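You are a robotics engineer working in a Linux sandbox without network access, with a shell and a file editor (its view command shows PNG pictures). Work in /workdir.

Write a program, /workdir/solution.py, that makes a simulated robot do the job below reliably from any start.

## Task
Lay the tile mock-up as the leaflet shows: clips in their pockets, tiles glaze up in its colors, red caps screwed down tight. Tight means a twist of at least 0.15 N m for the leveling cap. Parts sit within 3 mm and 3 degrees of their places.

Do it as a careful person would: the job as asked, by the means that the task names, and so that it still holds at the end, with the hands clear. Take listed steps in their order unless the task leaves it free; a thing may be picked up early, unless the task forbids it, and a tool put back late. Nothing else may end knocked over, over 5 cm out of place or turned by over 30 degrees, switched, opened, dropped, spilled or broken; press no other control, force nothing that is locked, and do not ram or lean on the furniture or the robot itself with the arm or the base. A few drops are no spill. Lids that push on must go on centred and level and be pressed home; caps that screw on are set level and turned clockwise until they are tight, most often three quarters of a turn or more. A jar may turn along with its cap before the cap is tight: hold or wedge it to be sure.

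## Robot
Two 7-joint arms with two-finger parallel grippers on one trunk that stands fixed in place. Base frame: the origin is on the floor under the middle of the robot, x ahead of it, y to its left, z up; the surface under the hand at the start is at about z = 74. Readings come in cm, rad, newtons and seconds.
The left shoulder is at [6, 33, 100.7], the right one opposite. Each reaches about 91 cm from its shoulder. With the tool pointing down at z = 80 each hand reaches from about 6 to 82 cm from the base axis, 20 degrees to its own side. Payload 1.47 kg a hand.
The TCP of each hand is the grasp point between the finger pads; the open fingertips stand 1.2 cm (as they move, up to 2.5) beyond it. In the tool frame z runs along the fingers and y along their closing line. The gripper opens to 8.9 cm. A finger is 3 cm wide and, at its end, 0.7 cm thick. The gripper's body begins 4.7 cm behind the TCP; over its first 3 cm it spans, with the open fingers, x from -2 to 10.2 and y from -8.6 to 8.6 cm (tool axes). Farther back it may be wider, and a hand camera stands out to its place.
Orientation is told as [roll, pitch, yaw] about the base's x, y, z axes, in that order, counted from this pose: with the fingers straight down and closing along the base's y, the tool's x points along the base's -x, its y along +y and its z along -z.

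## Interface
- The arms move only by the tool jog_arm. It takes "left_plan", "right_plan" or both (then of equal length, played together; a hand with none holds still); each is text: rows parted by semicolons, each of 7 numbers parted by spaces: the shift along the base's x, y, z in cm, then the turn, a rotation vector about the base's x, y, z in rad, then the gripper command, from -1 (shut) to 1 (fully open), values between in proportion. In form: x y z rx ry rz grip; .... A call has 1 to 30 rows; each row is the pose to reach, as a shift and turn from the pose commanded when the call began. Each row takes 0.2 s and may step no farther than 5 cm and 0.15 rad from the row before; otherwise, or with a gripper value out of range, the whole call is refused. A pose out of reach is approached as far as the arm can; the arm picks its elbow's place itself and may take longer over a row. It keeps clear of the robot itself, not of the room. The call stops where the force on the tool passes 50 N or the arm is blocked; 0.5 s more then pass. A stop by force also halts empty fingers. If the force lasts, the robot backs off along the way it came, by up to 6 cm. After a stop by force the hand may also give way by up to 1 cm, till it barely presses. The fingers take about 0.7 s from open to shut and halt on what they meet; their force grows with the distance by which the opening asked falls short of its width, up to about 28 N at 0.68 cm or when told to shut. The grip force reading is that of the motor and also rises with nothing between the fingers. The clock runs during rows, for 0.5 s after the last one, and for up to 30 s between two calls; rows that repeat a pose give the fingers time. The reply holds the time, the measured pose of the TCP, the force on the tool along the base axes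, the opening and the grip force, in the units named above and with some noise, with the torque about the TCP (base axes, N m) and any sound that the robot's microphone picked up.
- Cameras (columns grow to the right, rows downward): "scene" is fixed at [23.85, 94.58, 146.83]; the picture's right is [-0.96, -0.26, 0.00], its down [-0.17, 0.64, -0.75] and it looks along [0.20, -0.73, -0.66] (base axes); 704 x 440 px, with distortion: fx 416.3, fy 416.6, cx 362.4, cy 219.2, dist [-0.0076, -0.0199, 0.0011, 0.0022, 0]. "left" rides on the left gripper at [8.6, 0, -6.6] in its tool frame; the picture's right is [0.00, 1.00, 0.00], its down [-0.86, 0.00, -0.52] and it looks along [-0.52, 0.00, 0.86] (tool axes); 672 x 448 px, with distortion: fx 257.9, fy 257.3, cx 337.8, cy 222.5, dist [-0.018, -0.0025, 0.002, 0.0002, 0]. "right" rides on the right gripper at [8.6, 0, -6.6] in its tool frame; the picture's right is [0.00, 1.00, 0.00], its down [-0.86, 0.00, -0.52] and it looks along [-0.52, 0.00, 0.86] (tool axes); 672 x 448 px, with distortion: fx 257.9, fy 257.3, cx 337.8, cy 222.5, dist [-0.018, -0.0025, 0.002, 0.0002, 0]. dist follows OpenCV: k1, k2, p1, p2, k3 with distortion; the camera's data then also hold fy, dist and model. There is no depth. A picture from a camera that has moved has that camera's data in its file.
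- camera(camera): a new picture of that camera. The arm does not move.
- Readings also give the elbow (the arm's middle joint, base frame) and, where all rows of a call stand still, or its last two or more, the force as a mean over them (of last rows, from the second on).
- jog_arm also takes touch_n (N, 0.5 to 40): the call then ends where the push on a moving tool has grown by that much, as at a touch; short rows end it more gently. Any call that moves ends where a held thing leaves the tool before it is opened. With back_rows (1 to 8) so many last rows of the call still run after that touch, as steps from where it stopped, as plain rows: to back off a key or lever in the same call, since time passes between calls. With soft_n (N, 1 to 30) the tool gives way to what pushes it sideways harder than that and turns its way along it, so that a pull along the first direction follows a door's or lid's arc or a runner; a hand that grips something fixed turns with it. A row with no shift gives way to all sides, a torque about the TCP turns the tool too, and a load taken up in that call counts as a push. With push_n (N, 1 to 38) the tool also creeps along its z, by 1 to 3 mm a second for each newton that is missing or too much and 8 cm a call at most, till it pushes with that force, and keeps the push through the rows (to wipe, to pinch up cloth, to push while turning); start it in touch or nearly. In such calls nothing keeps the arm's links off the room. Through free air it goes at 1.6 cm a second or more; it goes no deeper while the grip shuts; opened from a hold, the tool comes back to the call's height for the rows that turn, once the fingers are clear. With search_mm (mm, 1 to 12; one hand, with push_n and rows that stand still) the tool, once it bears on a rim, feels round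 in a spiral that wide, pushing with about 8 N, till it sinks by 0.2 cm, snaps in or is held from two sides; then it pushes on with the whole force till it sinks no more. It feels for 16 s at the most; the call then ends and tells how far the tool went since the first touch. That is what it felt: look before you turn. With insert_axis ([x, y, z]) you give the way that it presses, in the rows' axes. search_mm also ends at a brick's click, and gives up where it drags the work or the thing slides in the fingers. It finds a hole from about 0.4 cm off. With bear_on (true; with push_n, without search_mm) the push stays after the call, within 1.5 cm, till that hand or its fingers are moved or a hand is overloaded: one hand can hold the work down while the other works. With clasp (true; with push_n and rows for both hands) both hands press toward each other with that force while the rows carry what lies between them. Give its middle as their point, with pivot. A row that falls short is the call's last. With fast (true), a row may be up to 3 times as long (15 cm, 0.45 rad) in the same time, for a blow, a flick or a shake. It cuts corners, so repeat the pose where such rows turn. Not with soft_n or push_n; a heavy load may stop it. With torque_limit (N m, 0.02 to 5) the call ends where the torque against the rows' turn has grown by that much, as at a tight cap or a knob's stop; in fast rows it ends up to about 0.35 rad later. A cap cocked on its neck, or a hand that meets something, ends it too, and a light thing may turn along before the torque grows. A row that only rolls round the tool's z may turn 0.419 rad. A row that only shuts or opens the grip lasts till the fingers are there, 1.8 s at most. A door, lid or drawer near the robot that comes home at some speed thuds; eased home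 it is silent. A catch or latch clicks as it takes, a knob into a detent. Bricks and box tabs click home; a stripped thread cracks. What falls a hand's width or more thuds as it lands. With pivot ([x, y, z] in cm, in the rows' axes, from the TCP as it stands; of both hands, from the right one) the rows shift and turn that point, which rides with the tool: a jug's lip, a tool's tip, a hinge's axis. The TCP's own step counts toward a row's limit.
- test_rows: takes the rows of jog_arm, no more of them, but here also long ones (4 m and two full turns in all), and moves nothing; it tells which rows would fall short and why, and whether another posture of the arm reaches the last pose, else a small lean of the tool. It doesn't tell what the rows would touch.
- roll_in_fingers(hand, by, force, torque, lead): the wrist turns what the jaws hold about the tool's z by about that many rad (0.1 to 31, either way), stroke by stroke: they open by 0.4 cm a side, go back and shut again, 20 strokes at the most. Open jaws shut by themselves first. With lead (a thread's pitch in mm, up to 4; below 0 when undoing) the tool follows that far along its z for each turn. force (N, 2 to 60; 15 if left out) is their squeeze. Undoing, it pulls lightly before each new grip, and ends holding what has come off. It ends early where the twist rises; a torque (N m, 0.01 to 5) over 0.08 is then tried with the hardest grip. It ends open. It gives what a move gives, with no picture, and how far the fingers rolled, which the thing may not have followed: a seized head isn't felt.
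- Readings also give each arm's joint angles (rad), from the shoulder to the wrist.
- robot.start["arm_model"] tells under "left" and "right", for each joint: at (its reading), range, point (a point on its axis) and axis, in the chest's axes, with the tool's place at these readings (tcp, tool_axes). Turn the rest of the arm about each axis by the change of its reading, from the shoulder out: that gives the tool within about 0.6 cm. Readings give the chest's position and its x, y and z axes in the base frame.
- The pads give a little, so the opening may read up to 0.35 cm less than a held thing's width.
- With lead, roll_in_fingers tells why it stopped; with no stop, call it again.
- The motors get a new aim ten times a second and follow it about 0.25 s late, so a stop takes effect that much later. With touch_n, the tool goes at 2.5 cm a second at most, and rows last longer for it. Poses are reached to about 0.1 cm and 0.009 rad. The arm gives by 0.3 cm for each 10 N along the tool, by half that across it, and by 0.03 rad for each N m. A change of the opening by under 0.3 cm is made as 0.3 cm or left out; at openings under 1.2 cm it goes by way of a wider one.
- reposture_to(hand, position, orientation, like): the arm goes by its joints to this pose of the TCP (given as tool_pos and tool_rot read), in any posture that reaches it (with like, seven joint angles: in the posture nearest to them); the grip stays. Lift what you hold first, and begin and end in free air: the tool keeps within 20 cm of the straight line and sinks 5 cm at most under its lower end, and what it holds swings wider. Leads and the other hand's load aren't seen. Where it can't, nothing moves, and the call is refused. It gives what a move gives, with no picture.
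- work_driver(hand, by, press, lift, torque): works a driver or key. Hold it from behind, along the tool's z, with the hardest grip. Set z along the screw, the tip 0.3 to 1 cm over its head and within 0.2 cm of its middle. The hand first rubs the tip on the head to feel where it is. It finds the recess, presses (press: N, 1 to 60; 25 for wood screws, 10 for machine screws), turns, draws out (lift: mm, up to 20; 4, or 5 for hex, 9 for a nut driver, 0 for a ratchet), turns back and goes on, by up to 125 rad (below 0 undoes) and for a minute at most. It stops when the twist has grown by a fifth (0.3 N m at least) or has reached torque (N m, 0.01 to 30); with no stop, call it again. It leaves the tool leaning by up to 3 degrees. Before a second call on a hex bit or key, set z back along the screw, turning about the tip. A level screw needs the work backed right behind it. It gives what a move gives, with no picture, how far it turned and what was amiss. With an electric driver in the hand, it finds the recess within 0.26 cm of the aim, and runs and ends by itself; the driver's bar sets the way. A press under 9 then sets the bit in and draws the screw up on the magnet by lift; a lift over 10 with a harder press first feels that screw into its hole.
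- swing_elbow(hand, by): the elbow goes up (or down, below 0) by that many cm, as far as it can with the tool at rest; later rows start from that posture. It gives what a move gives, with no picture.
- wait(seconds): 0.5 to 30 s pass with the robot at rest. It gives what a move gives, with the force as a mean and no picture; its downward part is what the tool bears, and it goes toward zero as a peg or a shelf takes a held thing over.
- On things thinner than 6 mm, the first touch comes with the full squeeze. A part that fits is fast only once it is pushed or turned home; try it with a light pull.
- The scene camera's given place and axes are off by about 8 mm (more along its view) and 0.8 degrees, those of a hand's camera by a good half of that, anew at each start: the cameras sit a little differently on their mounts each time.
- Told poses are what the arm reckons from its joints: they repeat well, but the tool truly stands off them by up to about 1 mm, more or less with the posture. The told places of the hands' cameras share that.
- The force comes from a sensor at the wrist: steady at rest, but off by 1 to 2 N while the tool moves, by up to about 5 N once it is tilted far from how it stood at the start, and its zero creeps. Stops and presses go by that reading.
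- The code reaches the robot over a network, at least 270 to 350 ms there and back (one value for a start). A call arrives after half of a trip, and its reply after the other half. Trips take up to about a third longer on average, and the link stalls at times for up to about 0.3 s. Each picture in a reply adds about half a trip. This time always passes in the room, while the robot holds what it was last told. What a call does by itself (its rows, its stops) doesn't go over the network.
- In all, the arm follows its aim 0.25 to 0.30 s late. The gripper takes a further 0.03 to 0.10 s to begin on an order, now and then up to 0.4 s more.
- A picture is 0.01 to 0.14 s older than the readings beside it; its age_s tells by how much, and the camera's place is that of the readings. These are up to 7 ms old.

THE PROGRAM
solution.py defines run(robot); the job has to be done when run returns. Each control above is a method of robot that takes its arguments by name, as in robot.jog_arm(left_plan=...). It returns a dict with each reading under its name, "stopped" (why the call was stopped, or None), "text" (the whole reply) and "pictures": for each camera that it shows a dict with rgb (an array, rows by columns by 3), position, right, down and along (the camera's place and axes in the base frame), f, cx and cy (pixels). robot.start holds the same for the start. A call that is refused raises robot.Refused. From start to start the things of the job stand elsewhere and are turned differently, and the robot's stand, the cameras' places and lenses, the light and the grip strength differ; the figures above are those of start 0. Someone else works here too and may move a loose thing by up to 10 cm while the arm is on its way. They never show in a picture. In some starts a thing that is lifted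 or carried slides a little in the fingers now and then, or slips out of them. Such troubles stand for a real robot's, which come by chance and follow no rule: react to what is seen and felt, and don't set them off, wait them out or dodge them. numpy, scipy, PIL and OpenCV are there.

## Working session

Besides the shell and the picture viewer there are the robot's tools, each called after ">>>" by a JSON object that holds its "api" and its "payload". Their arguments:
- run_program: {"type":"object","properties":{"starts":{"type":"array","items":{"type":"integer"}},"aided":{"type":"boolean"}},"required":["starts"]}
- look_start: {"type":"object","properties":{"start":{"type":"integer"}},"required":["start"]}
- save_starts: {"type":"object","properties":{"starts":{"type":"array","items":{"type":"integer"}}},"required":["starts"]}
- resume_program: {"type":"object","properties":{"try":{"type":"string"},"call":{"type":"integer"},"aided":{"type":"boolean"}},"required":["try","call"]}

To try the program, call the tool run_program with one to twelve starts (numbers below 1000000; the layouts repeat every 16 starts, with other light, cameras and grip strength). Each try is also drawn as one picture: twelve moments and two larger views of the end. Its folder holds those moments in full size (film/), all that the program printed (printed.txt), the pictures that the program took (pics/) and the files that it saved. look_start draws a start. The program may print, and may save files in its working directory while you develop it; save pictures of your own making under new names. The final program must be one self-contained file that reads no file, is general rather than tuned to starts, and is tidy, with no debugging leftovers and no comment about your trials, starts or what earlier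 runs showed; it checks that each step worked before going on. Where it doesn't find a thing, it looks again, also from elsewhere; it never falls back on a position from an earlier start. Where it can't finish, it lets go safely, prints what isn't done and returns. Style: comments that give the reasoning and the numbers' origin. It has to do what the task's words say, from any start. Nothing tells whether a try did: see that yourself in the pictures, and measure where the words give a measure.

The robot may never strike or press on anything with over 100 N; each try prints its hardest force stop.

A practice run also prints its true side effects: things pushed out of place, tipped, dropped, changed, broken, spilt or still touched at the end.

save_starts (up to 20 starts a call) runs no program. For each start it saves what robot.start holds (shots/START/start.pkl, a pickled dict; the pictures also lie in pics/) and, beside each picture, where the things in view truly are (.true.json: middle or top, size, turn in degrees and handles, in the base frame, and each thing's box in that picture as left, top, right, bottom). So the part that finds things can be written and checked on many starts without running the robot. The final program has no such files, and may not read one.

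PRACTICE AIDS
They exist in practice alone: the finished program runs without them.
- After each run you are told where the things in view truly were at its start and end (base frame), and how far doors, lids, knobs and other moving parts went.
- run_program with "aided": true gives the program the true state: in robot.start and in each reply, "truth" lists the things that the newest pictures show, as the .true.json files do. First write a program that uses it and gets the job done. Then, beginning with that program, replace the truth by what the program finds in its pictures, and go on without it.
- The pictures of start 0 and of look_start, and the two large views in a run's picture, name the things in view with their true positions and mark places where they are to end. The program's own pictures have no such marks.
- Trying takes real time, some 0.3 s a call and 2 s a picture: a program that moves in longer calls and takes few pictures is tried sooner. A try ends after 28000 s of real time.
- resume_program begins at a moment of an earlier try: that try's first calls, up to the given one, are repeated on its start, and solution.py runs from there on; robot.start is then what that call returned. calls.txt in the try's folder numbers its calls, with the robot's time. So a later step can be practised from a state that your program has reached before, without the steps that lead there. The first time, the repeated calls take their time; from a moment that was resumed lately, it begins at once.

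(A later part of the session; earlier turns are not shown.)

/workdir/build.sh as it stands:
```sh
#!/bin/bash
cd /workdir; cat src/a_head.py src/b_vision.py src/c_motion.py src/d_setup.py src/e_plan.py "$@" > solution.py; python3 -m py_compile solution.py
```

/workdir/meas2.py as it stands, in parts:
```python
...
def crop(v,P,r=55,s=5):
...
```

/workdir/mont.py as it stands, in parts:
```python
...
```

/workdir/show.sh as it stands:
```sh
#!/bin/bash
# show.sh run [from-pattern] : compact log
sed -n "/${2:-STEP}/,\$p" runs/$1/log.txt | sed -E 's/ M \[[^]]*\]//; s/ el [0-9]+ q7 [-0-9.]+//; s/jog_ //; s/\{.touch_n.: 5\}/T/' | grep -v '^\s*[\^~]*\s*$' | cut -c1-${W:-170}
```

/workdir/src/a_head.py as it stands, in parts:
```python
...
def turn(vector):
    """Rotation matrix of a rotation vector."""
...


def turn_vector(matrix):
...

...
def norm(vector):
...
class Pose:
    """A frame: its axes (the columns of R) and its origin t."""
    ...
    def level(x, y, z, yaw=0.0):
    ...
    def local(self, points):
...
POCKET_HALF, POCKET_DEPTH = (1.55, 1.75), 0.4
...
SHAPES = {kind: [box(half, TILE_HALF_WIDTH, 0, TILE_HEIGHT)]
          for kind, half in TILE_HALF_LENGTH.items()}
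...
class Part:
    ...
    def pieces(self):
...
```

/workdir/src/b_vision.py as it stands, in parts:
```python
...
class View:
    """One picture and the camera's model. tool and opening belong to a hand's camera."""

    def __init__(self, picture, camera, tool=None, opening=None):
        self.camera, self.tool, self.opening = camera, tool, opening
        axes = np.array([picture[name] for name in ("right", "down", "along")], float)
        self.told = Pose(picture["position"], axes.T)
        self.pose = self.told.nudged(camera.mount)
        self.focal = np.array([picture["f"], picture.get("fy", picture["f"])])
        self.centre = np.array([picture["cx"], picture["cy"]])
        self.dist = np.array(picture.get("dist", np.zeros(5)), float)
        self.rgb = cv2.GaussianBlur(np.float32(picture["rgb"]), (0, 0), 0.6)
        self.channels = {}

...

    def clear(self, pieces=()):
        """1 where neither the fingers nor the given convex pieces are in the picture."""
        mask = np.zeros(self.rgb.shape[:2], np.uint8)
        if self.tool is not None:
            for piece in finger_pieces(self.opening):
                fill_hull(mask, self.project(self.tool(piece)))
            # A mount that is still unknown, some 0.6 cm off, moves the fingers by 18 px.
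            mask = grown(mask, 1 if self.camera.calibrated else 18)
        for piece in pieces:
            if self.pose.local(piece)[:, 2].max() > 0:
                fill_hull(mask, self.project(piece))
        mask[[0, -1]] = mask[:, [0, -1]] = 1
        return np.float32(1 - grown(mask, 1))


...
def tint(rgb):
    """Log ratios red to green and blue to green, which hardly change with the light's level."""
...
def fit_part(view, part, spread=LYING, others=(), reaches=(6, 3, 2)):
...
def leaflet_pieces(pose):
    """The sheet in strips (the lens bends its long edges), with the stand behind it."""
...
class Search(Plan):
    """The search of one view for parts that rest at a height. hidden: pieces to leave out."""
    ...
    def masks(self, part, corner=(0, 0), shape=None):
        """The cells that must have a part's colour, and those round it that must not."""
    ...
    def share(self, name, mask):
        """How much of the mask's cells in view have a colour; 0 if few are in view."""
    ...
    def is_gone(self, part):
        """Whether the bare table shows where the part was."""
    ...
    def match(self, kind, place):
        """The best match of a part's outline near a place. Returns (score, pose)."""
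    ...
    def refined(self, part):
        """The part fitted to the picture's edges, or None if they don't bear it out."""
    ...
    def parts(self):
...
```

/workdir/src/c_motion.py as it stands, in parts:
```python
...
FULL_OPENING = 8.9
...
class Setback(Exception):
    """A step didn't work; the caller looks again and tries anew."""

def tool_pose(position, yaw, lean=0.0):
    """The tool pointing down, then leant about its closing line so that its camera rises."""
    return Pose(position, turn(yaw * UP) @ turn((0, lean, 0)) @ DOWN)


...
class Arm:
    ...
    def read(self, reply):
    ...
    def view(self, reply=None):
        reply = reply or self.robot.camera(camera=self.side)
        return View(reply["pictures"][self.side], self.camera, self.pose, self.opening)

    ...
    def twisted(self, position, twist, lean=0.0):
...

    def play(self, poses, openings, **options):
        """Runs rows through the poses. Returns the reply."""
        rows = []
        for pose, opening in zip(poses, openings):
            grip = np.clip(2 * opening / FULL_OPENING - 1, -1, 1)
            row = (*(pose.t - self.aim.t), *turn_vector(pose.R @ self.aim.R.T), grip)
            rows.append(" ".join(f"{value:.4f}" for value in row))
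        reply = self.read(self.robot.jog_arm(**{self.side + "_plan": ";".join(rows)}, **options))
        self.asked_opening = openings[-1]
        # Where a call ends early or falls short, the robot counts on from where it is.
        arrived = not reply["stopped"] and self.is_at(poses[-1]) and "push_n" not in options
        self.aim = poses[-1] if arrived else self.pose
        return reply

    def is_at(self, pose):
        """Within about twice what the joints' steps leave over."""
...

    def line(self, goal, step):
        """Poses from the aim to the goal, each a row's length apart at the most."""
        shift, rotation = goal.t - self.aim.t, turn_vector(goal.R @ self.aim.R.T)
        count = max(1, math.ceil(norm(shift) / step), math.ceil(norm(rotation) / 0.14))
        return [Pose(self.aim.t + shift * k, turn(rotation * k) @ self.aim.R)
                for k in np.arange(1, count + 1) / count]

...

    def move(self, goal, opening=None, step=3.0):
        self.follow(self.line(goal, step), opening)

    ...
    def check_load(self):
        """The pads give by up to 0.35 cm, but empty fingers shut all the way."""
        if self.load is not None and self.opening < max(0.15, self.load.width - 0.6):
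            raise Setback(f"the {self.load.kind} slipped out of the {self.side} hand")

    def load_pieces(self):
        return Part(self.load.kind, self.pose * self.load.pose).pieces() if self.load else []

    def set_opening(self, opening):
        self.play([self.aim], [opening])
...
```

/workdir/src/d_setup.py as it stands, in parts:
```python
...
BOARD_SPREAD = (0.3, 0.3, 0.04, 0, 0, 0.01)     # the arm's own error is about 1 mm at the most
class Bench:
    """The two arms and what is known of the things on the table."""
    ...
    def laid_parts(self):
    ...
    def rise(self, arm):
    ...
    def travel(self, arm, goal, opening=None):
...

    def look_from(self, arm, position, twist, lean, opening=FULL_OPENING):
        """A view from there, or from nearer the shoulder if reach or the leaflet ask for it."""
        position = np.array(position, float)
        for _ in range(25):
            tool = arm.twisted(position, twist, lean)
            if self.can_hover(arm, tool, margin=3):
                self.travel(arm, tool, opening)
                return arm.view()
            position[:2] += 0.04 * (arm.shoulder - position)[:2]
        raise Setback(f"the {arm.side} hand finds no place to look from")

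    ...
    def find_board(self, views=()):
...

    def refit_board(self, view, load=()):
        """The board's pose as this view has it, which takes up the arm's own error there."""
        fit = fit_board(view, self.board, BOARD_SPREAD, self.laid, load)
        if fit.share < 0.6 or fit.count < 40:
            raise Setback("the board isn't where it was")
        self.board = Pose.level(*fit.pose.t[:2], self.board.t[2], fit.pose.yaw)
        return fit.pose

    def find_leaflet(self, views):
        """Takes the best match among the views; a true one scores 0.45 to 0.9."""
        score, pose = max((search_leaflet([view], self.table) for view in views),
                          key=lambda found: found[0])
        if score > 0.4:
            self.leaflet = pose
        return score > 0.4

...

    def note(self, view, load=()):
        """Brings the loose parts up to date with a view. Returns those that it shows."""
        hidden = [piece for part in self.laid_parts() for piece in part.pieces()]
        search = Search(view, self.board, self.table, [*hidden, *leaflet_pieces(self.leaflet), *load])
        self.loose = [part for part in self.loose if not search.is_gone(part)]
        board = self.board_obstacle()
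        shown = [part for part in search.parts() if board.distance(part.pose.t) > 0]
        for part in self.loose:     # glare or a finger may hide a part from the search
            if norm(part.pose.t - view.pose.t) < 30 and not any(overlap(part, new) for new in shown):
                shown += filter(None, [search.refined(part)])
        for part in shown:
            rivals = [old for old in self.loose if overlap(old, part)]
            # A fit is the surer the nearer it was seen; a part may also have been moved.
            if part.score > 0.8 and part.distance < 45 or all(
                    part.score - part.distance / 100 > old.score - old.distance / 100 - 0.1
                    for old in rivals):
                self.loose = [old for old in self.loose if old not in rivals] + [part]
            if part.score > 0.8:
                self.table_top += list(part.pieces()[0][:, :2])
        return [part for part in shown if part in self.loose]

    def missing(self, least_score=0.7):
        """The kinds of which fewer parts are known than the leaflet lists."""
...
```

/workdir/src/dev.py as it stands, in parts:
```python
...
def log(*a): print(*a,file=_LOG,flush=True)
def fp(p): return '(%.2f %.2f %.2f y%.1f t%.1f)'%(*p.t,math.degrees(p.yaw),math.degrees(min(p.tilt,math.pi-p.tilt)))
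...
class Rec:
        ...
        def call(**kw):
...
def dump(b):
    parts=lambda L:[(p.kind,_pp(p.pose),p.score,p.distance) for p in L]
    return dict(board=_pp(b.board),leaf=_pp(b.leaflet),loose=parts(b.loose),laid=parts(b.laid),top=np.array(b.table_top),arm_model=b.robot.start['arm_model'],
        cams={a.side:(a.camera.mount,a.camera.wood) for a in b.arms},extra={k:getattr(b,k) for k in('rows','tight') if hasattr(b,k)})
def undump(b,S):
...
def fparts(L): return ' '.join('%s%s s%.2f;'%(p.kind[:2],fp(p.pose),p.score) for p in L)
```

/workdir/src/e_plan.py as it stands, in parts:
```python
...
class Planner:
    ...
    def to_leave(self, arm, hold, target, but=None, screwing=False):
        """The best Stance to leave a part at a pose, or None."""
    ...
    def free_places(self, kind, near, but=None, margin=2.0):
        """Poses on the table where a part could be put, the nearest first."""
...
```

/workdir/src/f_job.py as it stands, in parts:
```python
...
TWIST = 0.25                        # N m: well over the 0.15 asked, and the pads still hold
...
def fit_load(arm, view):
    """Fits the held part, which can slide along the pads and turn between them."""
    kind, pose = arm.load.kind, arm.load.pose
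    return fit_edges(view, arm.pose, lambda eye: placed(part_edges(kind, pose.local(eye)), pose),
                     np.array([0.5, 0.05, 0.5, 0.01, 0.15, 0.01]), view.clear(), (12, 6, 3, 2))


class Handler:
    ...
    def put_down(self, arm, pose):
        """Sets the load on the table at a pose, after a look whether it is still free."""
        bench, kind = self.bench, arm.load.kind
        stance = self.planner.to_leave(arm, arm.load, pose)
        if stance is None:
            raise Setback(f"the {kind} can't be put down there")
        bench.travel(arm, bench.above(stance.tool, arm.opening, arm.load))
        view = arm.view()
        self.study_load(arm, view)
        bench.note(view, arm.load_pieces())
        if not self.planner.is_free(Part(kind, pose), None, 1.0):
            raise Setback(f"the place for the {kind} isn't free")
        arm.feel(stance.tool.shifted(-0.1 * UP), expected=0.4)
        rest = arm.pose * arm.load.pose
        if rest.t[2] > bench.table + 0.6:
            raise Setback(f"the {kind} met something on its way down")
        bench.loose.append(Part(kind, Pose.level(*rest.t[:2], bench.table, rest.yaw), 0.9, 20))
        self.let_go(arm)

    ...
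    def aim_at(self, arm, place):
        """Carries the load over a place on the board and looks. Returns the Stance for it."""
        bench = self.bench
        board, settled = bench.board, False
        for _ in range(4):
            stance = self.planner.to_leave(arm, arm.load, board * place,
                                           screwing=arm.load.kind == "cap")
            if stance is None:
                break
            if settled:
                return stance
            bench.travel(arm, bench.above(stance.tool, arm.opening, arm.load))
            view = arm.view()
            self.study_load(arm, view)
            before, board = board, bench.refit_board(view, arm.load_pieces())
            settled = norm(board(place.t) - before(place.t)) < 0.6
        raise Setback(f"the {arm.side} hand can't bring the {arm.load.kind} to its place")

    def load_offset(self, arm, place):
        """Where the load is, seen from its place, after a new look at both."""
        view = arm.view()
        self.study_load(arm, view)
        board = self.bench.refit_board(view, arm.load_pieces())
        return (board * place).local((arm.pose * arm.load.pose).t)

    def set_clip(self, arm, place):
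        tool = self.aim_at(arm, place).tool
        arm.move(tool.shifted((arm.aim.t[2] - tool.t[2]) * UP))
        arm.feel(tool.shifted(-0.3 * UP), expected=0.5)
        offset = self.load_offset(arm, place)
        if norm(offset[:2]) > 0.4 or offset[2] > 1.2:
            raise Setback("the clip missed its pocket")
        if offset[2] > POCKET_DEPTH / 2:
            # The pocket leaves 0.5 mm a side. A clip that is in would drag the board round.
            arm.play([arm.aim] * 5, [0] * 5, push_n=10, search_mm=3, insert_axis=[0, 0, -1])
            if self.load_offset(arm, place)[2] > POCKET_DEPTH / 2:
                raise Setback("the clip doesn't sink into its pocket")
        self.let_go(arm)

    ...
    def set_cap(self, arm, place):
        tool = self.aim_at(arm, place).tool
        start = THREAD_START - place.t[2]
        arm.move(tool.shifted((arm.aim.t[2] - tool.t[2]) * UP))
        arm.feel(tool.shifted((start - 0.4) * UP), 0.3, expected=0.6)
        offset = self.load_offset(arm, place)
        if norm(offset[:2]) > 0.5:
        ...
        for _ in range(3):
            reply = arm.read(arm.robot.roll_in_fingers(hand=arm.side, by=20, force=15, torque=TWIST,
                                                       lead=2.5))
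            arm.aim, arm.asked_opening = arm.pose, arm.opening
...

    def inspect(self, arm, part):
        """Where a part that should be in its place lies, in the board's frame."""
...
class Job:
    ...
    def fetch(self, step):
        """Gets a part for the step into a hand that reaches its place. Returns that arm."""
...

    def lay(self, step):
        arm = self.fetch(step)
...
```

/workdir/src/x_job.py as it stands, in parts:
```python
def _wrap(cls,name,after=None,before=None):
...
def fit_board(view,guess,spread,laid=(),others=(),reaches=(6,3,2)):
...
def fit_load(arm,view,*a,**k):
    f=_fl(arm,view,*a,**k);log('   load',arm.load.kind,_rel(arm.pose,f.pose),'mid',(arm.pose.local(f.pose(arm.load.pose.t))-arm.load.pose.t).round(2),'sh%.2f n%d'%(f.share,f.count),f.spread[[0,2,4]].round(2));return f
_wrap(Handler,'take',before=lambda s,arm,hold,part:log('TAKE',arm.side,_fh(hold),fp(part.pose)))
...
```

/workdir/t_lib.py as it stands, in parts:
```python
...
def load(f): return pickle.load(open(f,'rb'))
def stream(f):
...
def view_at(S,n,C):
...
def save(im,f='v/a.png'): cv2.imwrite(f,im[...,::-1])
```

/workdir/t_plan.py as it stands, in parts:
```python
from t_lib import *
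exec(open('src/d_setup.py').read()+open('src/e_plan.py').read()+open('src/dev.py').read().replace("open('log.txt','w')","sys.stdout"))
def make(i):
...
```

```bash
cd /workdir && ./show.sh 017_start5 | head -32; ./show.sh 017_start2 'STEP 3' | head; grep -n "left the tool" -A3 runs/017_start7/log.txt | cut -c1-600; python3 mont.py v/a.png 3 0.7 $(ls runs/017_start0/pics/*.png | tail -n 6) $(ls runs/017_start2/pics/*.png | tail -n 1) $(ls runs/017_start5/pics/*.png | tail -n 2)
```

```text
STEP 0 clip [-3.9  5.5 -0.4] call 39 cpu 12
TAKE right clip w0.4 lean0.12 c0.24 (40.95 -38.28 73.98 y172.0 t0.0)
  #40 95s l  [35.89, 42.04, 97.97] [0.004, 0.003, -2.856] F [0.3, 0.1, 0.1] w 8.88  
  #41 97s r  [40.71, -38.28, 82.6] [-0.002, 0.117, 2.995] F [0.1, 0.0, -0.1] w 2.56  
  #42 camera right 
   seen cl(40.92 -38.27 73.98 y-8.6 t0.0) s0.87;
  #43 101s r T [40.69, -38.23, 78.28] [0.0, 0.12, 2.988] F [0.0, 0.0, -0.2] w 2.56  
  #44 102s r  [40.67, -38.23, 78.27] [0.0, 0.12, 2.988] F [0.1, 0.0, 0.0] w 0.36  
  #45 camera right 
   load clip [ 0.01  0.03 -0.13] r[-0.3 -0.1  0. ] mid [ 0.    0.05 -0.13] sh1.00 n15 [0.5  0.14 0.12]
  #46 104s r  [40.71, -38.25, 84.31] [-0.004, 0.124, 2.988] F [-0.2, 0.2, -0.1] w 0.32  
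  #47 108s r  [58.41, 13.57, 84.18] [-0.002, 0.124, -1.578] F [-0.2, 0.1, -0.2] w 0.32  
  #48 camera right 
   load clip [-0.02 -0.03  0.11] r[ 0.3 -1.2 -0. ] mid [-0.11 -0.05  0.1 ] sh0.73 n11 [0.5  0.18 0.13]
   board (52.94 9.94 75.44 y-90.0 t0.0) [-0.    0.05  0.06] r[ 0.  0. -0.] sh0.96 n331 [0.01  0.008]
  #49 110s r  [58.39, 13.56, 84.22] [-0.002, 0.124, -1.578] F [0.1, 0.1, -0.1] w 0.32  
  #50 113s r T [58.48, 13.52, 79.52] [-0.002, 0.124, -1.578] F [-0.1, 0.0, 0.5] w 0.32 STOP 
  #51 camera right 
   load clip [-0.04 -0.05  0.17] r[ 0.5 -1.6 -0. ] mid [-0.16 -0.09  0.16] sh1.00 n15 [0.49 0.15 0.12]
   board (52.93 9.92 75.42 y-90.0 t0.0) [ 0.02 -0.01  0.04] r[0. 0. 0.] sh0.80 n224 [0.009 0.008]
   offset [0.03 0.04 0.21]
  #52 120s r {'push_n': 10, 'search_mm': 3, 'insert_axis': [0, 0, -1]} [58.31, 13.26, 79.57] [0.014, 0.138, -1.566] F [-0.2, -0.1, 0.7] w 0.32 STOP {'the right tool went 
  #53 camera right 
   load clip [-0.03 -0.03  0.24] r[ 0.3 -0.2  0. ] mid [-0.05 -0.06  0.23] sh1.00 n16 [0.5  0.14 0.12]
   board (52.80 9.74 75.43 y-90.1 t0.0) [ 0.18 -0.13  0.04] r[ 0.   0.  -0.1] sh0.82 n225 [0.008 0.007]
   offset [0.05 0.06 0.26]
Traceback (most recent call last):
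  File "solution.py", line 1775, in run
    job.lay(step)
  File "solution.py", line 1707, in lay
    {"clip": handler.set_clip, "cap": handler.set_cap}.get(step.kind, handler.set_tile)(arm, step.pose)
  File "solution.py", line 1618, in set_clip
STEP 3 clip [ 3.9 -5.5 -0.4] call 118 cpu 25
TAKE right clip w0.4 lean0.00 c0.00 (25.11 -11.99 74.02 y85.4 t0.0)
  #119 254s r  [25.13, -11.92, 82.58] [-0.004, 0.007, -1.655] F [-0.2, -0.2, -0.3] w 2.59  
  #120 camera right 
Traceback (most recent call last):
  File "solution.py", line 1775, in run
    job.lay(step)
  File "solution.py", line 1705, in lay
    arm = self.fetch(step)
  File "solution.py", line 1698, in fetch
75:  #71 160s jog_ r  [37.02, -21.14, 84.27] [0.005, 0.005, -2.375] F [0.1, -0.5, -0.1] M [0.06, 0.0, 0.0] w 0.0 el 130 q7 -0.209 STOP {'stopped in row 7 (right hand)': 'the held thing left the tool; the commanded pose is now the measured one'}
76-Traceback (most recent call last):
77-  File "solution.py", line 1775, in run
78-    job.lay(step)
```

View /workdir/v/a.png

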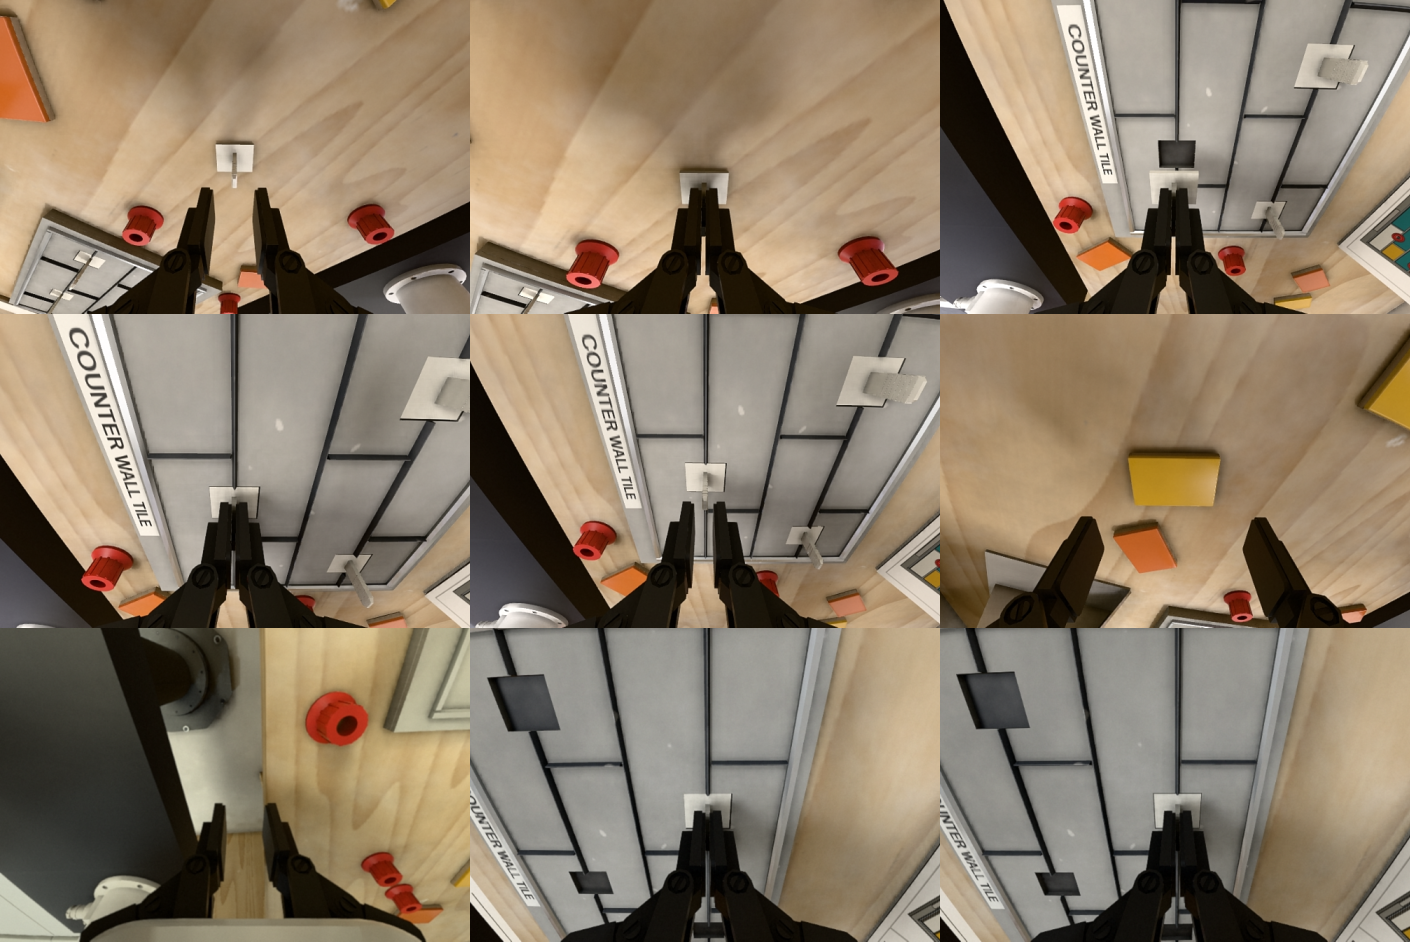

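```bash
cd /workdir && cat >> t_lib.py <<'E'
exec(open('src/d_setup.py').read()+open('src/e_plan.py').read()+open('src/f_job.py').read()+open('src/dev.py').read().replace("open('log.txt','w')","sys.stdout"))
def bench_at(run,step,S=None):
    S=S or stream(f'runs/{run}/rec.pkl');st=load(f'runs/{run}/state{step}.pkl')
    class R: start=dict(S[0][2],arm_model=st['arm_model'])
    b=Bench(R);undump(b,st);return S,b,{a.side:a.camera for a in b.arms}
E
sed -i '2d' t_plan.py
cat > t_dbg.py <<'E'
from t_lib import *
S,b,C=bench_at('017_start0',4);v=view_at(S,len(S)-1,C)
p=min(b.loose,key=lambda p:norm(p.pose.t[:2]-(65.1,-34.2)))
s=Search(v,b.board,b.table,[]);i,o=s.masks(p)
print(C['right'].wood,np.median(tint(s.rgb[i>0]),0),np.median(tint(s.rgb[o>0]),0),np.median(s.rgb[i>0],0),np.median(s.rgb[o>0],0),{k:round(s.share(k,i),2) for k in s.maps})
f=fit_part(v,p);print(f.share,f.count,fp(f.pose))
E
python3 t_dbg.py; ls runs/017_start7/film; python3 - <<'E'
from PIL import Image
im=Image.open('/workdir/runs/017_start7/film.png');print(im.size)
w,h=im.size;im.crop((0,int(h*.6),w,h)).save('/workdir/v/a.png')
E
```

```text
[ 0.15272772 -0.22371912] [ 0.2701962 -1.1627281] [ 0.19620991 -0.3060999 ] [184.763    140.15668   39.698475] [139.1772  114.44565  84.69756] {'teal': 0.0, 'yellow': 0.84, 'orange': 0.0, 'cap': 0.0, 'white': 0.0, 'clip': 0.0, 'table': 0.16}
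0.8783783783783784 65 (65.09 -34.30 73.96 y18.5 t0.0)
00_0s.png
01_16s.png
02_29s.png
03_43s.png
04_60s.png
05_74s.png
06_86s.png
07_100s.png
08_116s.png
09_131s.png
10_149s.png
11_161s.png
(1280, 1000)
```

View /workdir/v/a.png

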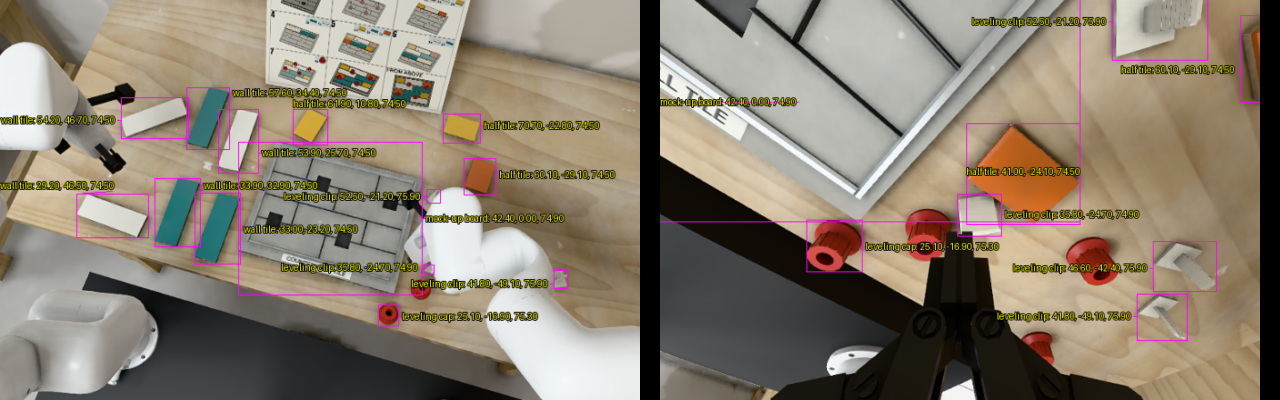

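```bash
cd /workdir && cat >> t_dbg.py <<'E'
hidden = [piece for part in b.laid_parts() for piece in part.pieces()]
s = Search(v, b.board, b.table, [*hidden, *leaflet_pieces(b.leaflet)])
print(fparts(s.parts()), s.is_gone(p), s.refined(p), s.match('yellow',p.pose.t[:2])[0], fparts([p]))
print(fparts(b.note(v)))
print(fparts(b.loose))
E
python3 t_dbg.py
```

```text
[ 0.15272772 -0.22371912] [ 0.2701962 -1.1627281] [ 0.19620991 -0.3060999 ] [184.763    140.15668   39.698475] [139.1772  114.44565  84.69756] {'teal': 0.0, 'yellow': 0.84, 'orange': 0.0, 'cap': 0.0, 'white': 0.0, 'clip': 0.0, 'table': 0.16}
0.8783783783783784 65 (65.09 -34.30 73.96 y18.5 t0.0)
or(65.02 -24.43 73.96 y125.8 t0.0) s0.86; ye(65.09 -34.30 73.96 y18.4 t0.0) s0.71; ca(48.96 -16.54 73.96 y-0.0 t0.0) s0.47; False <t_lib.Part object at 0x7f40bc6f3850> 0.8069296847780546 ye(65.13 -34.22 73.96 y18.4 t0.0) s0.97;
or(65.02 -24.43 73.96 y125.8 t0.0) s0.86; ye(51.38 -47.07 73.96 y0.5 t0.0) s0.94;
ca(24.78 20.38 73.96 y-0.0 t0.0) s0.88; te(33.14 28.94 73.96 y3.1 t0.0) s0.95; te(30.65 41.90 73.96 y1.5 t0.0) s0.79; ye(65.13 -34.22 73.96 y18.4 t0.0) s0.97; wh(40.37 57.27 73.96 y92.1 t0.0) s0.97; wh(62.85 49.01 73.96 y79.9 t0.0) s0.95; te(48.29 41.30 73.96 y177.4 t0.0) s0.95; wh(54.23 29.53 73.96 y175.0 t0.0) s0.96; ca(26.98 -6.56 73.96 y-0.0 t0.0) s0.81; ca(48.85 -16.47 73.96 y-0.0 t0.0) s0.83; ca(29.64 -34.45 73.96 y-0.0 t0.0) s0.86; or(28.83 -16.46 73.96 y35.9 t0.0) s0.76; or(65.02 -24.43 73.96 y125.8 t0.0) s0.86; ye(51.38 -47.07 73.96 y0.5 t0.0) s0.94;
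```

```bash
cd /workdir && python3 -c "
import json
d=json.load(open('shots/7/pics/000_right.true.json'));print(d.keys());[print(t) for t in d['things'][-4:]]"; grep -n "insert_axis" runs/017_start5/log.txt | cut -c1-700
```

```text
dict_keys(['time_s', 'things'])
{'name': 'leveling clip', 'centre': [30.5, -35.7, 75.9], 'size': [3.0, 3.4, 3.9], 'yaw': 2.0, 'tilt': 0, 'foot_top_z': [74.0, 77.9], 'box': [213, 43, 248, 75]}
{'name': 'leveling clip', 'centre': [52.5, -21.2, 75.9], 'size': [3.0, 3.4, 3.9], 'yaw': 61.0, 'tilt': 0, 'foot_top_z': [74.0, 77.9], 'box': [336, 208, 362, 235]}
{'name': 'leveling clip', 'centre': [46.6, -42.4, 75.9], 'size': [3.0, 3.4, 3.9], 'yaw': 27.0, 'tilt': 0, 'foot_top_z': [74.0, 77.9], 'box': [192, 172, 224, 200]}
{'name': 'leveling cap', 'centre': [25.1, -16.9, 75.3], 'size': [4.2, 4.0, 2.7], 'yaw': 170.0, 'tilt': 0, 'foot_top_z': [74.0, 76.7], 'box': [376, -16, 417, 25]}
61:  #52 120s jog_ r {'push_n': 10, 'search_mm': 3, 'insert_axis': [0, 0, -1]} [58.31, 13.26, 79.57] [0.014, 0.138, -1.566] F [-0.2, -0.1, 0.7] M [-0.04, 0.01, 0.0] w 0.32 el 113 q7 -1.199 STOP {'the right tool went since the first touch': [-0.19, -0.29, 0.04], 'stopped in row 5 (right hand)': 'it sank and bears again, or is held from two sides; the commanded pose is now the measured one'}
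```

```bash
cd /workdir && python3 - <<'E'
def sub(f,a,b,n=1):
    s=open(f).read();assert a in s,(f,a);open(f,'w').write(s.replace(a,b) if n==0 else s.replace(a,b,n))
V,M,D,P,J=('src/%s.py'%n for n in('b_vision','c_motion','d_setup','e_plan','f_job'))
sub(V,'''    """One picture and the camera's model. tool and opening belong to a hand's camera."""

    def __init__(self, picture, camera, tool=None, opening=None):
        self.camera, self.tool, self.opening = camera, tool, opening
''','''    """One picture and the camera's model. tool, opening and load belong to a hand's camera."""

    def __init__(self, picture, camera, tool=None, opening=None, load=()):
        self.camera, self.tool, self.opening, self.load = camera, tool, opening, load
''')
sub(V,'''    def clear(self, pieces=()):
        """1 where neither the fingers nor the given convex pieces are in the picture."""
''','''    def clear(self, pieces=(), hide_load=True):
        """1 where the picture shows neither the fingers, their load nor the convex pieces."""
''')
sub(V,'''        for piece in pieces:
            if self.pose.local(piece)''','''        for piece in (*pieces, *(self.load if hide_load else ())):
            if self.pose.local(piece)''')
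sub(M,'''        return View(reply["pictures"][self.side], self.camera, self.pose, self.opening)''',
'''        load = Part(self.load.kind, self.pose * self.load.pose).pieces() if self.load else ()
        return View(reply["pictures"][self.side], self.camera, self.pose, self.opening, load)''')
sub(M,'''    def load_pieces(self):
        return Part(self.load.kind, self.pose * self.load.pose).pieces() if self.load else []

''','')
s=open(M).read()
a=s.index("    def line(self, goal, step):");b=s.index("    def move(self, goal")
s=s[:a]+'''    def line(self, goal, step, start=None):
        """Poses from the aim to the goal, each within a row's limits of the one before."""
        start = start or self.aim
        shift, rotation = goal.t - start.t, turn_vector(goal.R @ start.R.T)
        count = max(1, math.ceil(norm(shift) / step), math.ceil(norm(rotation) / 0.146))
        return [Pose(start.t + shift * k, turn(rotation * k) @ start.R)
                for k in np.arange(1, count + 1) / count]

    def follow(self, poses, opening=None):
        """Moves through free air."""
        opening = self.asked_opening if opening is None else opening
        ahead = list(poses)
        while ahead:
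            # 20 rows keep a call's turn under half a turn, where a rotation vector wraps.
            rows = [row for start, goal in zip([self.aim] + ahead, ahead)
                    for row in self.line(goal, 4.5, start)]
            rows, ahead = rows[:20], rows[20:]
            stopped = self.play(rows, [opening] * len(rows))["stopped"]
            self.check_load()
            if stopped:
                raise Setback(f"{self.side} arm stopped: {stopped}")
        if not self.is_at(poses[-1]):
            rows = self.line(poses[-1], 3)[:20]
            self.play(rows, [opening] * len(rows))
            self.check_load()
            if not self.is_at(poses[-1]):
                raise Setback(f"{self.side} arm falls short of {poses[-1].t.round(1)}")

'''+s[b:]
s=s.replace('''            raise Setback(f"the {self.load.kind} slipped out of the {self.side} hand")''','''            kind, self.load = self.load.kind, None
            raise Lost(kind, self)''')
s=s.replace('''def tool_pose(''','''class Lost(Setback):
    def __init__(self, kind, arm):
        super().__init__(f"the {kind} slipped out of the {arm.side} hand")
        self.kind, self.arm, self.place = kind, arm, arm.pose.t


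def tool_pose(''',1)
s=s.replace('''        reply = self.read(self.robot.jog_arm(**{self.side + "_plan": ";".join(rows)}, **options))
''','''        reply = self.call(self.robot.jog_arm, **{self.side + "_plan": ";".join(rows)}, **options)
''')
s=s.replace('''    def play(self, poses''','''    def call(self, control, **arguments):
        try:
            return self.read(control(**arguments))
        except self.robot.Refused as refusal:
            raise Setback(f"refused: {refusal}") from refusal

    def play(self, poses''')
open(M,'w').write(s)
sub(D,'''    def look_from(self, arm, position, twist, lean, opening=FULL_OPENING):''','''    def look_from(self, arm, position, twist, lean):''')
sub(D,'''                self.travel(arm, tool, opening)
                return arm.view()''','''                self.travel(arm, tool, None if arm.load else FULL_OPENING)
                return arm.view()''')
s=open(D).read()
a=s.index("    def refit_board");b=s.index("    def find_leaflet")
s=s[:a]+'''    def refit_board(self, view):
        """The board's pose as this view has it, which takes up the arm's own error there.

        None if the board isn't where it was.
        """
        fit = fit_board(view, self.board, BOARD_SPREAD, self.laid)
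        if fit.share < 0.6 or fit.count < 40:
            return None
        self.board = Pose.level(*fit.pose.t[:2], self.board.t[2], fit.pose.yaw)
        return fit.pose

'''+s[b:]
s=s.replace("def note(self, view, load=()):","def note(self, view):").replace("[*hidden, *leaflet_pieces(self.leaflet), *load]","hidden + leaflet_pieces(self.leaflet)")
s=s.replace('''            if part.score > 0.8 and part.distance < 45 or all(
                    part.score - part.distance / 100 > old.score - old.distance / 100 - 0.1
                    for old in rivals):''','''            if part.score > 0.8 and part.distance < 45 or all(
                    part.score - part.distance / 100 > old.score - old.distance / 100 - 0.1
                    or part.kind == old.kind and part.distance < 22 for old in rivals):''')
open(D,'w').write(s)
sub(J,"view.clear(), (12, 6, 3, 2))","view.clear(hide_load=False),\n                     (12, 6, 3, 2))")
sub(J,"bench.note(view, arm.load_pieces())","bench.note(view)")
sub(J,'''            before, board = board, bench.refit_board(view, arm.load_pieces())
            settled = norm(board(place.t) - before(place.t)) < 0.6
''','''            before, board = board, bench.refit_board(view)
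            settled = board is not None and norm(board(place.t) - before(place.t)) < 0.6
            if board is None:
                bench.find_board([view])
                board = bench.board
''')
sub(J,'''        board = self.bench.refit_board(view, arm.load_pieces())
''','''        board = self.bench.refit_board(view)
        if board is None:
            raise Setback("the board isn't where it was")
''')
sub(J,'''            if self.load_offset(arm, place)[2] > POCKET_DEPTH / 2:
                raise Setback("the clip doesn't sink into its pocket")
''','''            self.load_offset(arm, place)
''')
sub(J,"if offset[2] > POCKET_DEPTH / 2:","if offset[2] > 0.3:")
sub(J,'''arm.read(arm.robot.roll_in_fingers(hand=arm.side, by=20, force=15, torque=TWIST,
                                                       lead=2.5))''','''arm.call(arm.robot.roll_in_fingers, hand=arm.side, by=20, force=15,
                             torque=TWIST, lead=2.5)''')
s=open(J).read()
a=s.index("    def lay(self, step):")
s=s[:a]+'''    def clear_hand(self, arm):
        for part in islice(self.planner.free_places(arm.load.kind, arm.pose.t), 200):
            if self.planner.to_leave(arm, arm.load, part.pose):
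                return self.handler.put_down(arm, part.pose)

    def lay(self, step):
        bench, handler = self.bench, self.handler
        setter = {"clip": handler.set_clip, "cap": handler.set_cap}.get(step.kind, handler.set_tile)
        tries = 0
        for _ in range(8):
            try:
                arm = next((arm for arm in bench.arms if arm.load), None)
                if arm and tries >= 2:
                    self.clear_hand(arm)
                    arm = None
                if arm is None:
                    arm, tries = self.fetch(step), 0
                tries += 1
                bench.rise(arm)
                setter(arm, step.pose)
                bench.laid.append(step)
                handler.inspect(arm, step)
                return
            except Lost as lost:
                self.look_for(lost)
            except Setback as setback:
                self.noted(setback)
        raise Setback(f"the {step.kind} can't be laid")

    def noted(self, setback):
        pass

    def look_for(self, lost):
        bench = self.bench
        for twist in (0, -1.5, 1.5):
            tool = lost.arm.twisted(np.r_[lost.place[:2], bench.table + 13], twist, 0.3)
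            bench.note(bench.look_from(lost.arm, tool.t, twist, 0.3))
        if lost.kind in bench.missing(0.6):
            raise Setback(f"the {lost.kind} is lost")
'''
open(J,'w').write(s)
X='src/x_job.py'
sub(X,'''f.spread[[0,2,4]].round(2));return f''','''f.spread[[0,2,4]].round(2),_true(arm));return f
def _true(arm):
    T=[t for t in arm.robot.truth or [] if 'board' not in t['name']]
    if not T: return ''
    p=arm.pose*arm.load.pose;c=p((0,0,max(q[:,2].max() for q in SHAPES[arm.load.kind])/2));t=min(T,key=lambda t:norm(t['centre']-c))
    return 'TRUE %s tilt%s'%(((t['centre']-c)@arm.pose.R).round(2),t.get('tilt'))
_wrap(Job,'noted',before=lambda s,e:log('SETBACK',e))
_wrap(Job,'look_for',before=lambda s,e:log('LOST',e,e.place))''')
E
./build.sh src/f_job.py src/dev.py src/x_job.py
```

```text
(no output)
```

>>> {"api": "run_program", "payload": {"starts": [0,2,5,7], "aided": true}}

```text
start 0: the program ran to its end; ended at 1017 s after 381 calls; force stops 0; side effects: none; picture: runs/018_start0/film.png
truly, at the start (base frame, cm): mock-up board middle [44.7, 6.7, 74.9], turned -89.0 degrees; half tile middle [51.2, -47.1, 74.5], turned 1.0 degrees; wall tile middle [62.9, 49.0, 74.5], turned -100.0 degrees; half tile middle [28.9, -16.6, 74.5], turned -144.0 degrees; wall tile middle [54.2, 29.5, 74.5], turned -5.0 degrees; wall tile middle [48.3, 41.2, 74.5], turned -3.0 degrees; half tile middle [65.0, -24.1, 74.5], turned -54.0 degrees; wall tile middle [33.1, 28.9, 74.5], turned 3.0 degrees; half tile middle [65.2, -34.2, 74.5], turned -161.0 degrees; wall tile middle [30.6, 42.0, 74.5], turned -178.0 degrees; wall tile middle [40.3, 57.2, 74.5], turned 92.0 degrees; leveling clip middle [42.0, -19.0, 75.9], turned 171.0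 degrees; leveling clip middle [36.2, -24.8, 75.9], turned 99.0 degrees; leveling clip middle [39.1, -42.5, 75.9], turned -143.0 degrees; leveling clip middle [46.9, -30.1, 75.9], turned -48.0 degrees; leveling cap middle [27.0, -6.6, 75.3], turned 161.0 degrees
truly, at the end (base frame, cm): mock-up board middle [44.7, 6.7, 74.9], turned -89.0 degrees; half tile middle [42.6, -5.1, 75.9], turned 91.0 degrees; wall tile middle [37.2, -1.1, 75.9], turned 91.0 degrees; half tile middle [42.3, 18.2, 75.9], turned -90.0 degrees; wall tile middle [53.5, 6.9, 75.9], turned -89.0 degrees; wall tile middle [42.5, 6.6, 75.9], turned -89.0 degrees; half tile middle [53.7, -4.8, 75.9], turned -89.0 degrees; wall tile middle [48.1, -1.1, 75.9], turned -89.0 degrees; half tile middle [53.3, 18.4, 75.9], turned -89.0 degrees; wall tile middle [36.9, 14.4, 75.9], turned 91.0 degrees; wall tile middle [47.8, 14.5, 75.9], turned -89.0 degrees; leveling clip middle [51.0, -4.8, 77.0], turned 89.0 degrees; leveling clip middle [39.9, 2.7, 77.0], turned 89.0 degrees; leveling cap middle [39.6, 18.2, 77.7], turned -145.0 degrees; leveling cap middle [39.9, 2.7, 77.7], turned -34.0 degrees; leveling cap middle [50.7, 10.6, 77.7], turned 174.0 degrees
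DONE

start 2: the program ran to its end; ended at 382 s after 194 calls; force stops 0; side effects: tm tile8 is still touched; picture: runs/018_start2/film.png
truly, at the start (base frame, cm): mock-up board middle [51.2, 8.6, 74.9], turned -92.0 degrees; half tile middle [58.6, -29.5, 74.5], turned 90.0 degrees; wall tile middle [52.6, 47.4, 74.5], turned -82.0 degrees; half tile middle [38.3, -42.3, 74.5], turned -166.0 degrees; wall tile middle [60.4, 33.0, 74.5], turned 0.0 degrees; wall tile middle [39.5, 42.8, 74.5], turned 2.0 degrees; half tile middle [54.1, -42.3, 74.5], turned -5.0 degrees; wall tile middle [42.2, 33.7, 74.5], turned 14.0 degrees; half tile middle [72.6, -18.4, 74.5], turned 156.0 degrees; wall tile middle [67.7, 44.2, 74.5], turned -176.0 degrees; wall tile middle [40.5, 55.6, 74.5], turned -77.0 degrees; leveling clip middle [47.0, -18.8, 75.9], turned 149.0 degrees; leveling clip middle [57.0, -17.9, 75.9], turned 123.0 degrees; leveling clip middle [32.6, -15.1, 75.9], turned -160.0 degrees; leveling clip middle [69.4, -43.0, 75.9], turned 16.0 degrees; leveling cap middle [32.9, -6.8, 75.3], turned 26.0 degrees
truly, at the end (base frame, cm): mock-up board middle [51.2, 8.6, 74.9], turned -92.0 degrees; half tile middle [69.3, 12.5, 74.5], turned 90.0 degrees; wall tile middle [52.6, 47.4, 74.5], turned -82.0 degrees; half tile middle [38.3, -42.3, 74.5], turned -166.0 degrees; wall tile middle [60.4, 33.0, 74.5], turned 0.0 degrees; wall tile middle [39.5, 42.8, 74.5], turned 2.0 degrees; half tile middle [54.1, -42.3, 74.5], turned -5.0 degrees; wall tile middle [42.2, 33.7, 74.5], turned 14.0 degrees; half tile middle [69.3, 12.4, 75.5], turned 90.0 degrees; wall tile middle [67.7, 44.2, 74.5], turned -176.0 degrees; wall tile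 middle [40.5, 55.6, 74.5], turned -77.0 degrees; leveling clip middle [46.5, 20.4, 76.9], turned -92.0 degrees; leveling clip middle [46.2, 4.9, 76.9], turned -92.0 degrees; leveling clip middle [57.3, 12.4, 76.9], turned -92.0 degrees; leveling clip middle [56.9, -3.1, 76.9], turned 88.0 degrees; leveling cap middle [42.7, -26.7, 75.3], turned -123.0 degrees
FAILED at 4 the yellow can't be laid

start 5: the program ran to its end; ended at 488 s after 272 calls; force stops 0; side effects: tm tile10 is still touched; picture: runs/018_start5/film.png
truly, at the start (base frame, cm): mock-up board middle [52.4, 10.0, 74.9], turned -90.0 degrees; half tile middle [74.9, -43.9, 74.5], turned 153.0 degrees; wall tile middle [66.1, 60.1, 74.5], turned 86.0 degrees; half tile middle [60.2, -12.8, 74.5], turned 62.0 degrees; wall tile middle [62.4, 33.2, 74.5], turned 5.0 degrees; wall tile middle [50.7, 44.0, 74.5], turned -5.0 degrees; half tile middle [54.0, -22.3, 74.5], turned 6.0 degrees; wall tile middle [42.5, 34.7, 74.5], turned -5.0 degrees; half tile middle [86.9, -27.4, 74.5], turned -64.0 degrees; wall tile middle [74.8, 44.6, 74.5], turned 174.0 degrees; wall tile middle [42.6, 58.0, 74.5], turned -83.0 degrees; leveling clip middle [55.2, -36.7, 75.9], turned 27.0 degrees; leveling clip middle [44.7, -27.7, 75.9], turned -14.0 degrees; leveling clip middle [41.1, -38.2, 75.9], turned 172.0 degrees; leveling clip middle [66.7, -20.8, 75.9], turned 174.0 degrees; leveling cap middle [38.9, -12.9, 75.3], turned 24.0 degrees
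truly, at the end (base frame, cm): mock-up board middle [52.4, 10.0, 74.9], turned -90.0 degrees; wall tile middle [66.1, 60.1, 74.5], turned 86.0 degrees; half tile middle [60.2, -12.8, 74.5], turned 62.0 degrees; wall tile middle [61.2, 10.1, 75.9], turned -90.0 degrees; wall tile middle [50.7, 44.0, 74.5], turned -5.0 degrees; half tile middle [61.2, -1.6, 75.9], turned -90.0 degrees; wall tile middle [42.5, 34.7, 74.5], turned -5.0 degrees; half tile middle [61.3, 21.5, 75.9], turned -90.0 degrees; wall tile middle [74.8, 44.6, 74.5], turned 174.0 degrees; wall tile middle [55.6, 17.7, 76.5], turned 90.0 degrees; leveling clip middle [47.5, 21.5, 76.9], turned 90.0 degrees; leveling clip middle [47.4, 6.1, 76.9], turned 90.0 degrees; leveling clip middle [58.4, 14.0, 76.9], turned -90.0 degrees; leveling clip middle [58.5, -1.6, 76.9], turned -90.0 degrees; leveling cap middle [38.9, -12.9, 75.3], turned 24.0 degrees; leveling cap middle [67.0, -29.8, 75.3], turned -28.0 degrees
FAILED at 7 the white can't be laid

start 7: the program ran to its end; ended at 850 s after 355 calls; force stops 0; side effects: none; picture: runs/018_start7/film.png
truly, at the start (base frame, cm): mock-up board middle [42.4, 0.0, 74.9], turned -90.0 degrees; half tile middle [70.7, -22.8, 74.5], turned 87.0 degrees; wall tile middle [54.2, 46.7, 74.5], turned 129.0 degrees; half tile middle [41.0, -24.1, 74.5], turned -82.0 degrees; wall tile middle [53.9, 25.7, 74.5], turned 1.0 degrees; wall tile middle [33.9, 32.9, 74.5], turned 1.0 degrees; half tile middle [60.1, -29.1, 74.5], turned 174.0 degrees; wall tile middle [33.0, 23.2, 74.5], turned 0.0 degrees; half tile middle [61.9, 10.8, 74.5], turned 167.0 degrees; wall tile middle [57.6, 34.4, 74.5], turned 0.0 degrees; wall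 tile middle [29.2, 46.5, 74.5], turned -94.0 degrees; leveling clip middle [41.8, -49.1, 75.9], turned 114.0 degrees; leveling clip middle [30.5, -35.7, 75.9], turned 2.0 degrees; leveling clip middle [52.5, -21.2, 75.9], turned 61.0 degrees; leveling clip middle [46.6, -42.4, 75.9], turned 27.0 degrees; leveling cap middle [25.1, -16.9, 75.3], turned 170.0 degrees
truly, at the end (base frame, cm): mock-up board middle [42.4, 0.0, 74.9], turned -90.0 degrees; half tile middle [40.2, -11.7, 75.9], turned 90.0 degrees; wall tile middle [34.7, -7.7, 75.9], turned 90.0 degrees; half tile middle [51.3, -11.7, 75.9], turned -89.0 degrees; wall tile middle [51.3, 0.0, 75.9], turned -90.0 degrees; wall tile middle [45.7, -7.7, 75.9], turned -89.0 degrees; half tile middle [40.3, 11.5, 75.9], turned 89.0 degrees; wall tile middle [40.3, 0.0, 75.9], turned -91.0 degrees; half tile middle [51.3, 11.6, 75.9], turned -90.0 degrees; wall tile middle [34.8, 7.7, 75.9], turned -90.0 degrees; wall tile middle [45.7, 7.8, 75.9], turned 90.0 degrees; leveling clip middle [37.4, -3.9, 76.9], turned -91.0 degrees; leveling clip middle [48.5, 3.9, 77.0], turned 88.0 degrees; leveling clip middle [37.5, 11.6, 76.9], turned 89.0 degrees; leveling clip middle [48.5, -11.6, 77.0], turned 88.0 degrees; leveling cap middle [37.5, 11.6, 78.5], turned 39.0 degrees
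FAILED at 17 unsupported operand type(s) for *: 'NoneType' and 'Pose'
```

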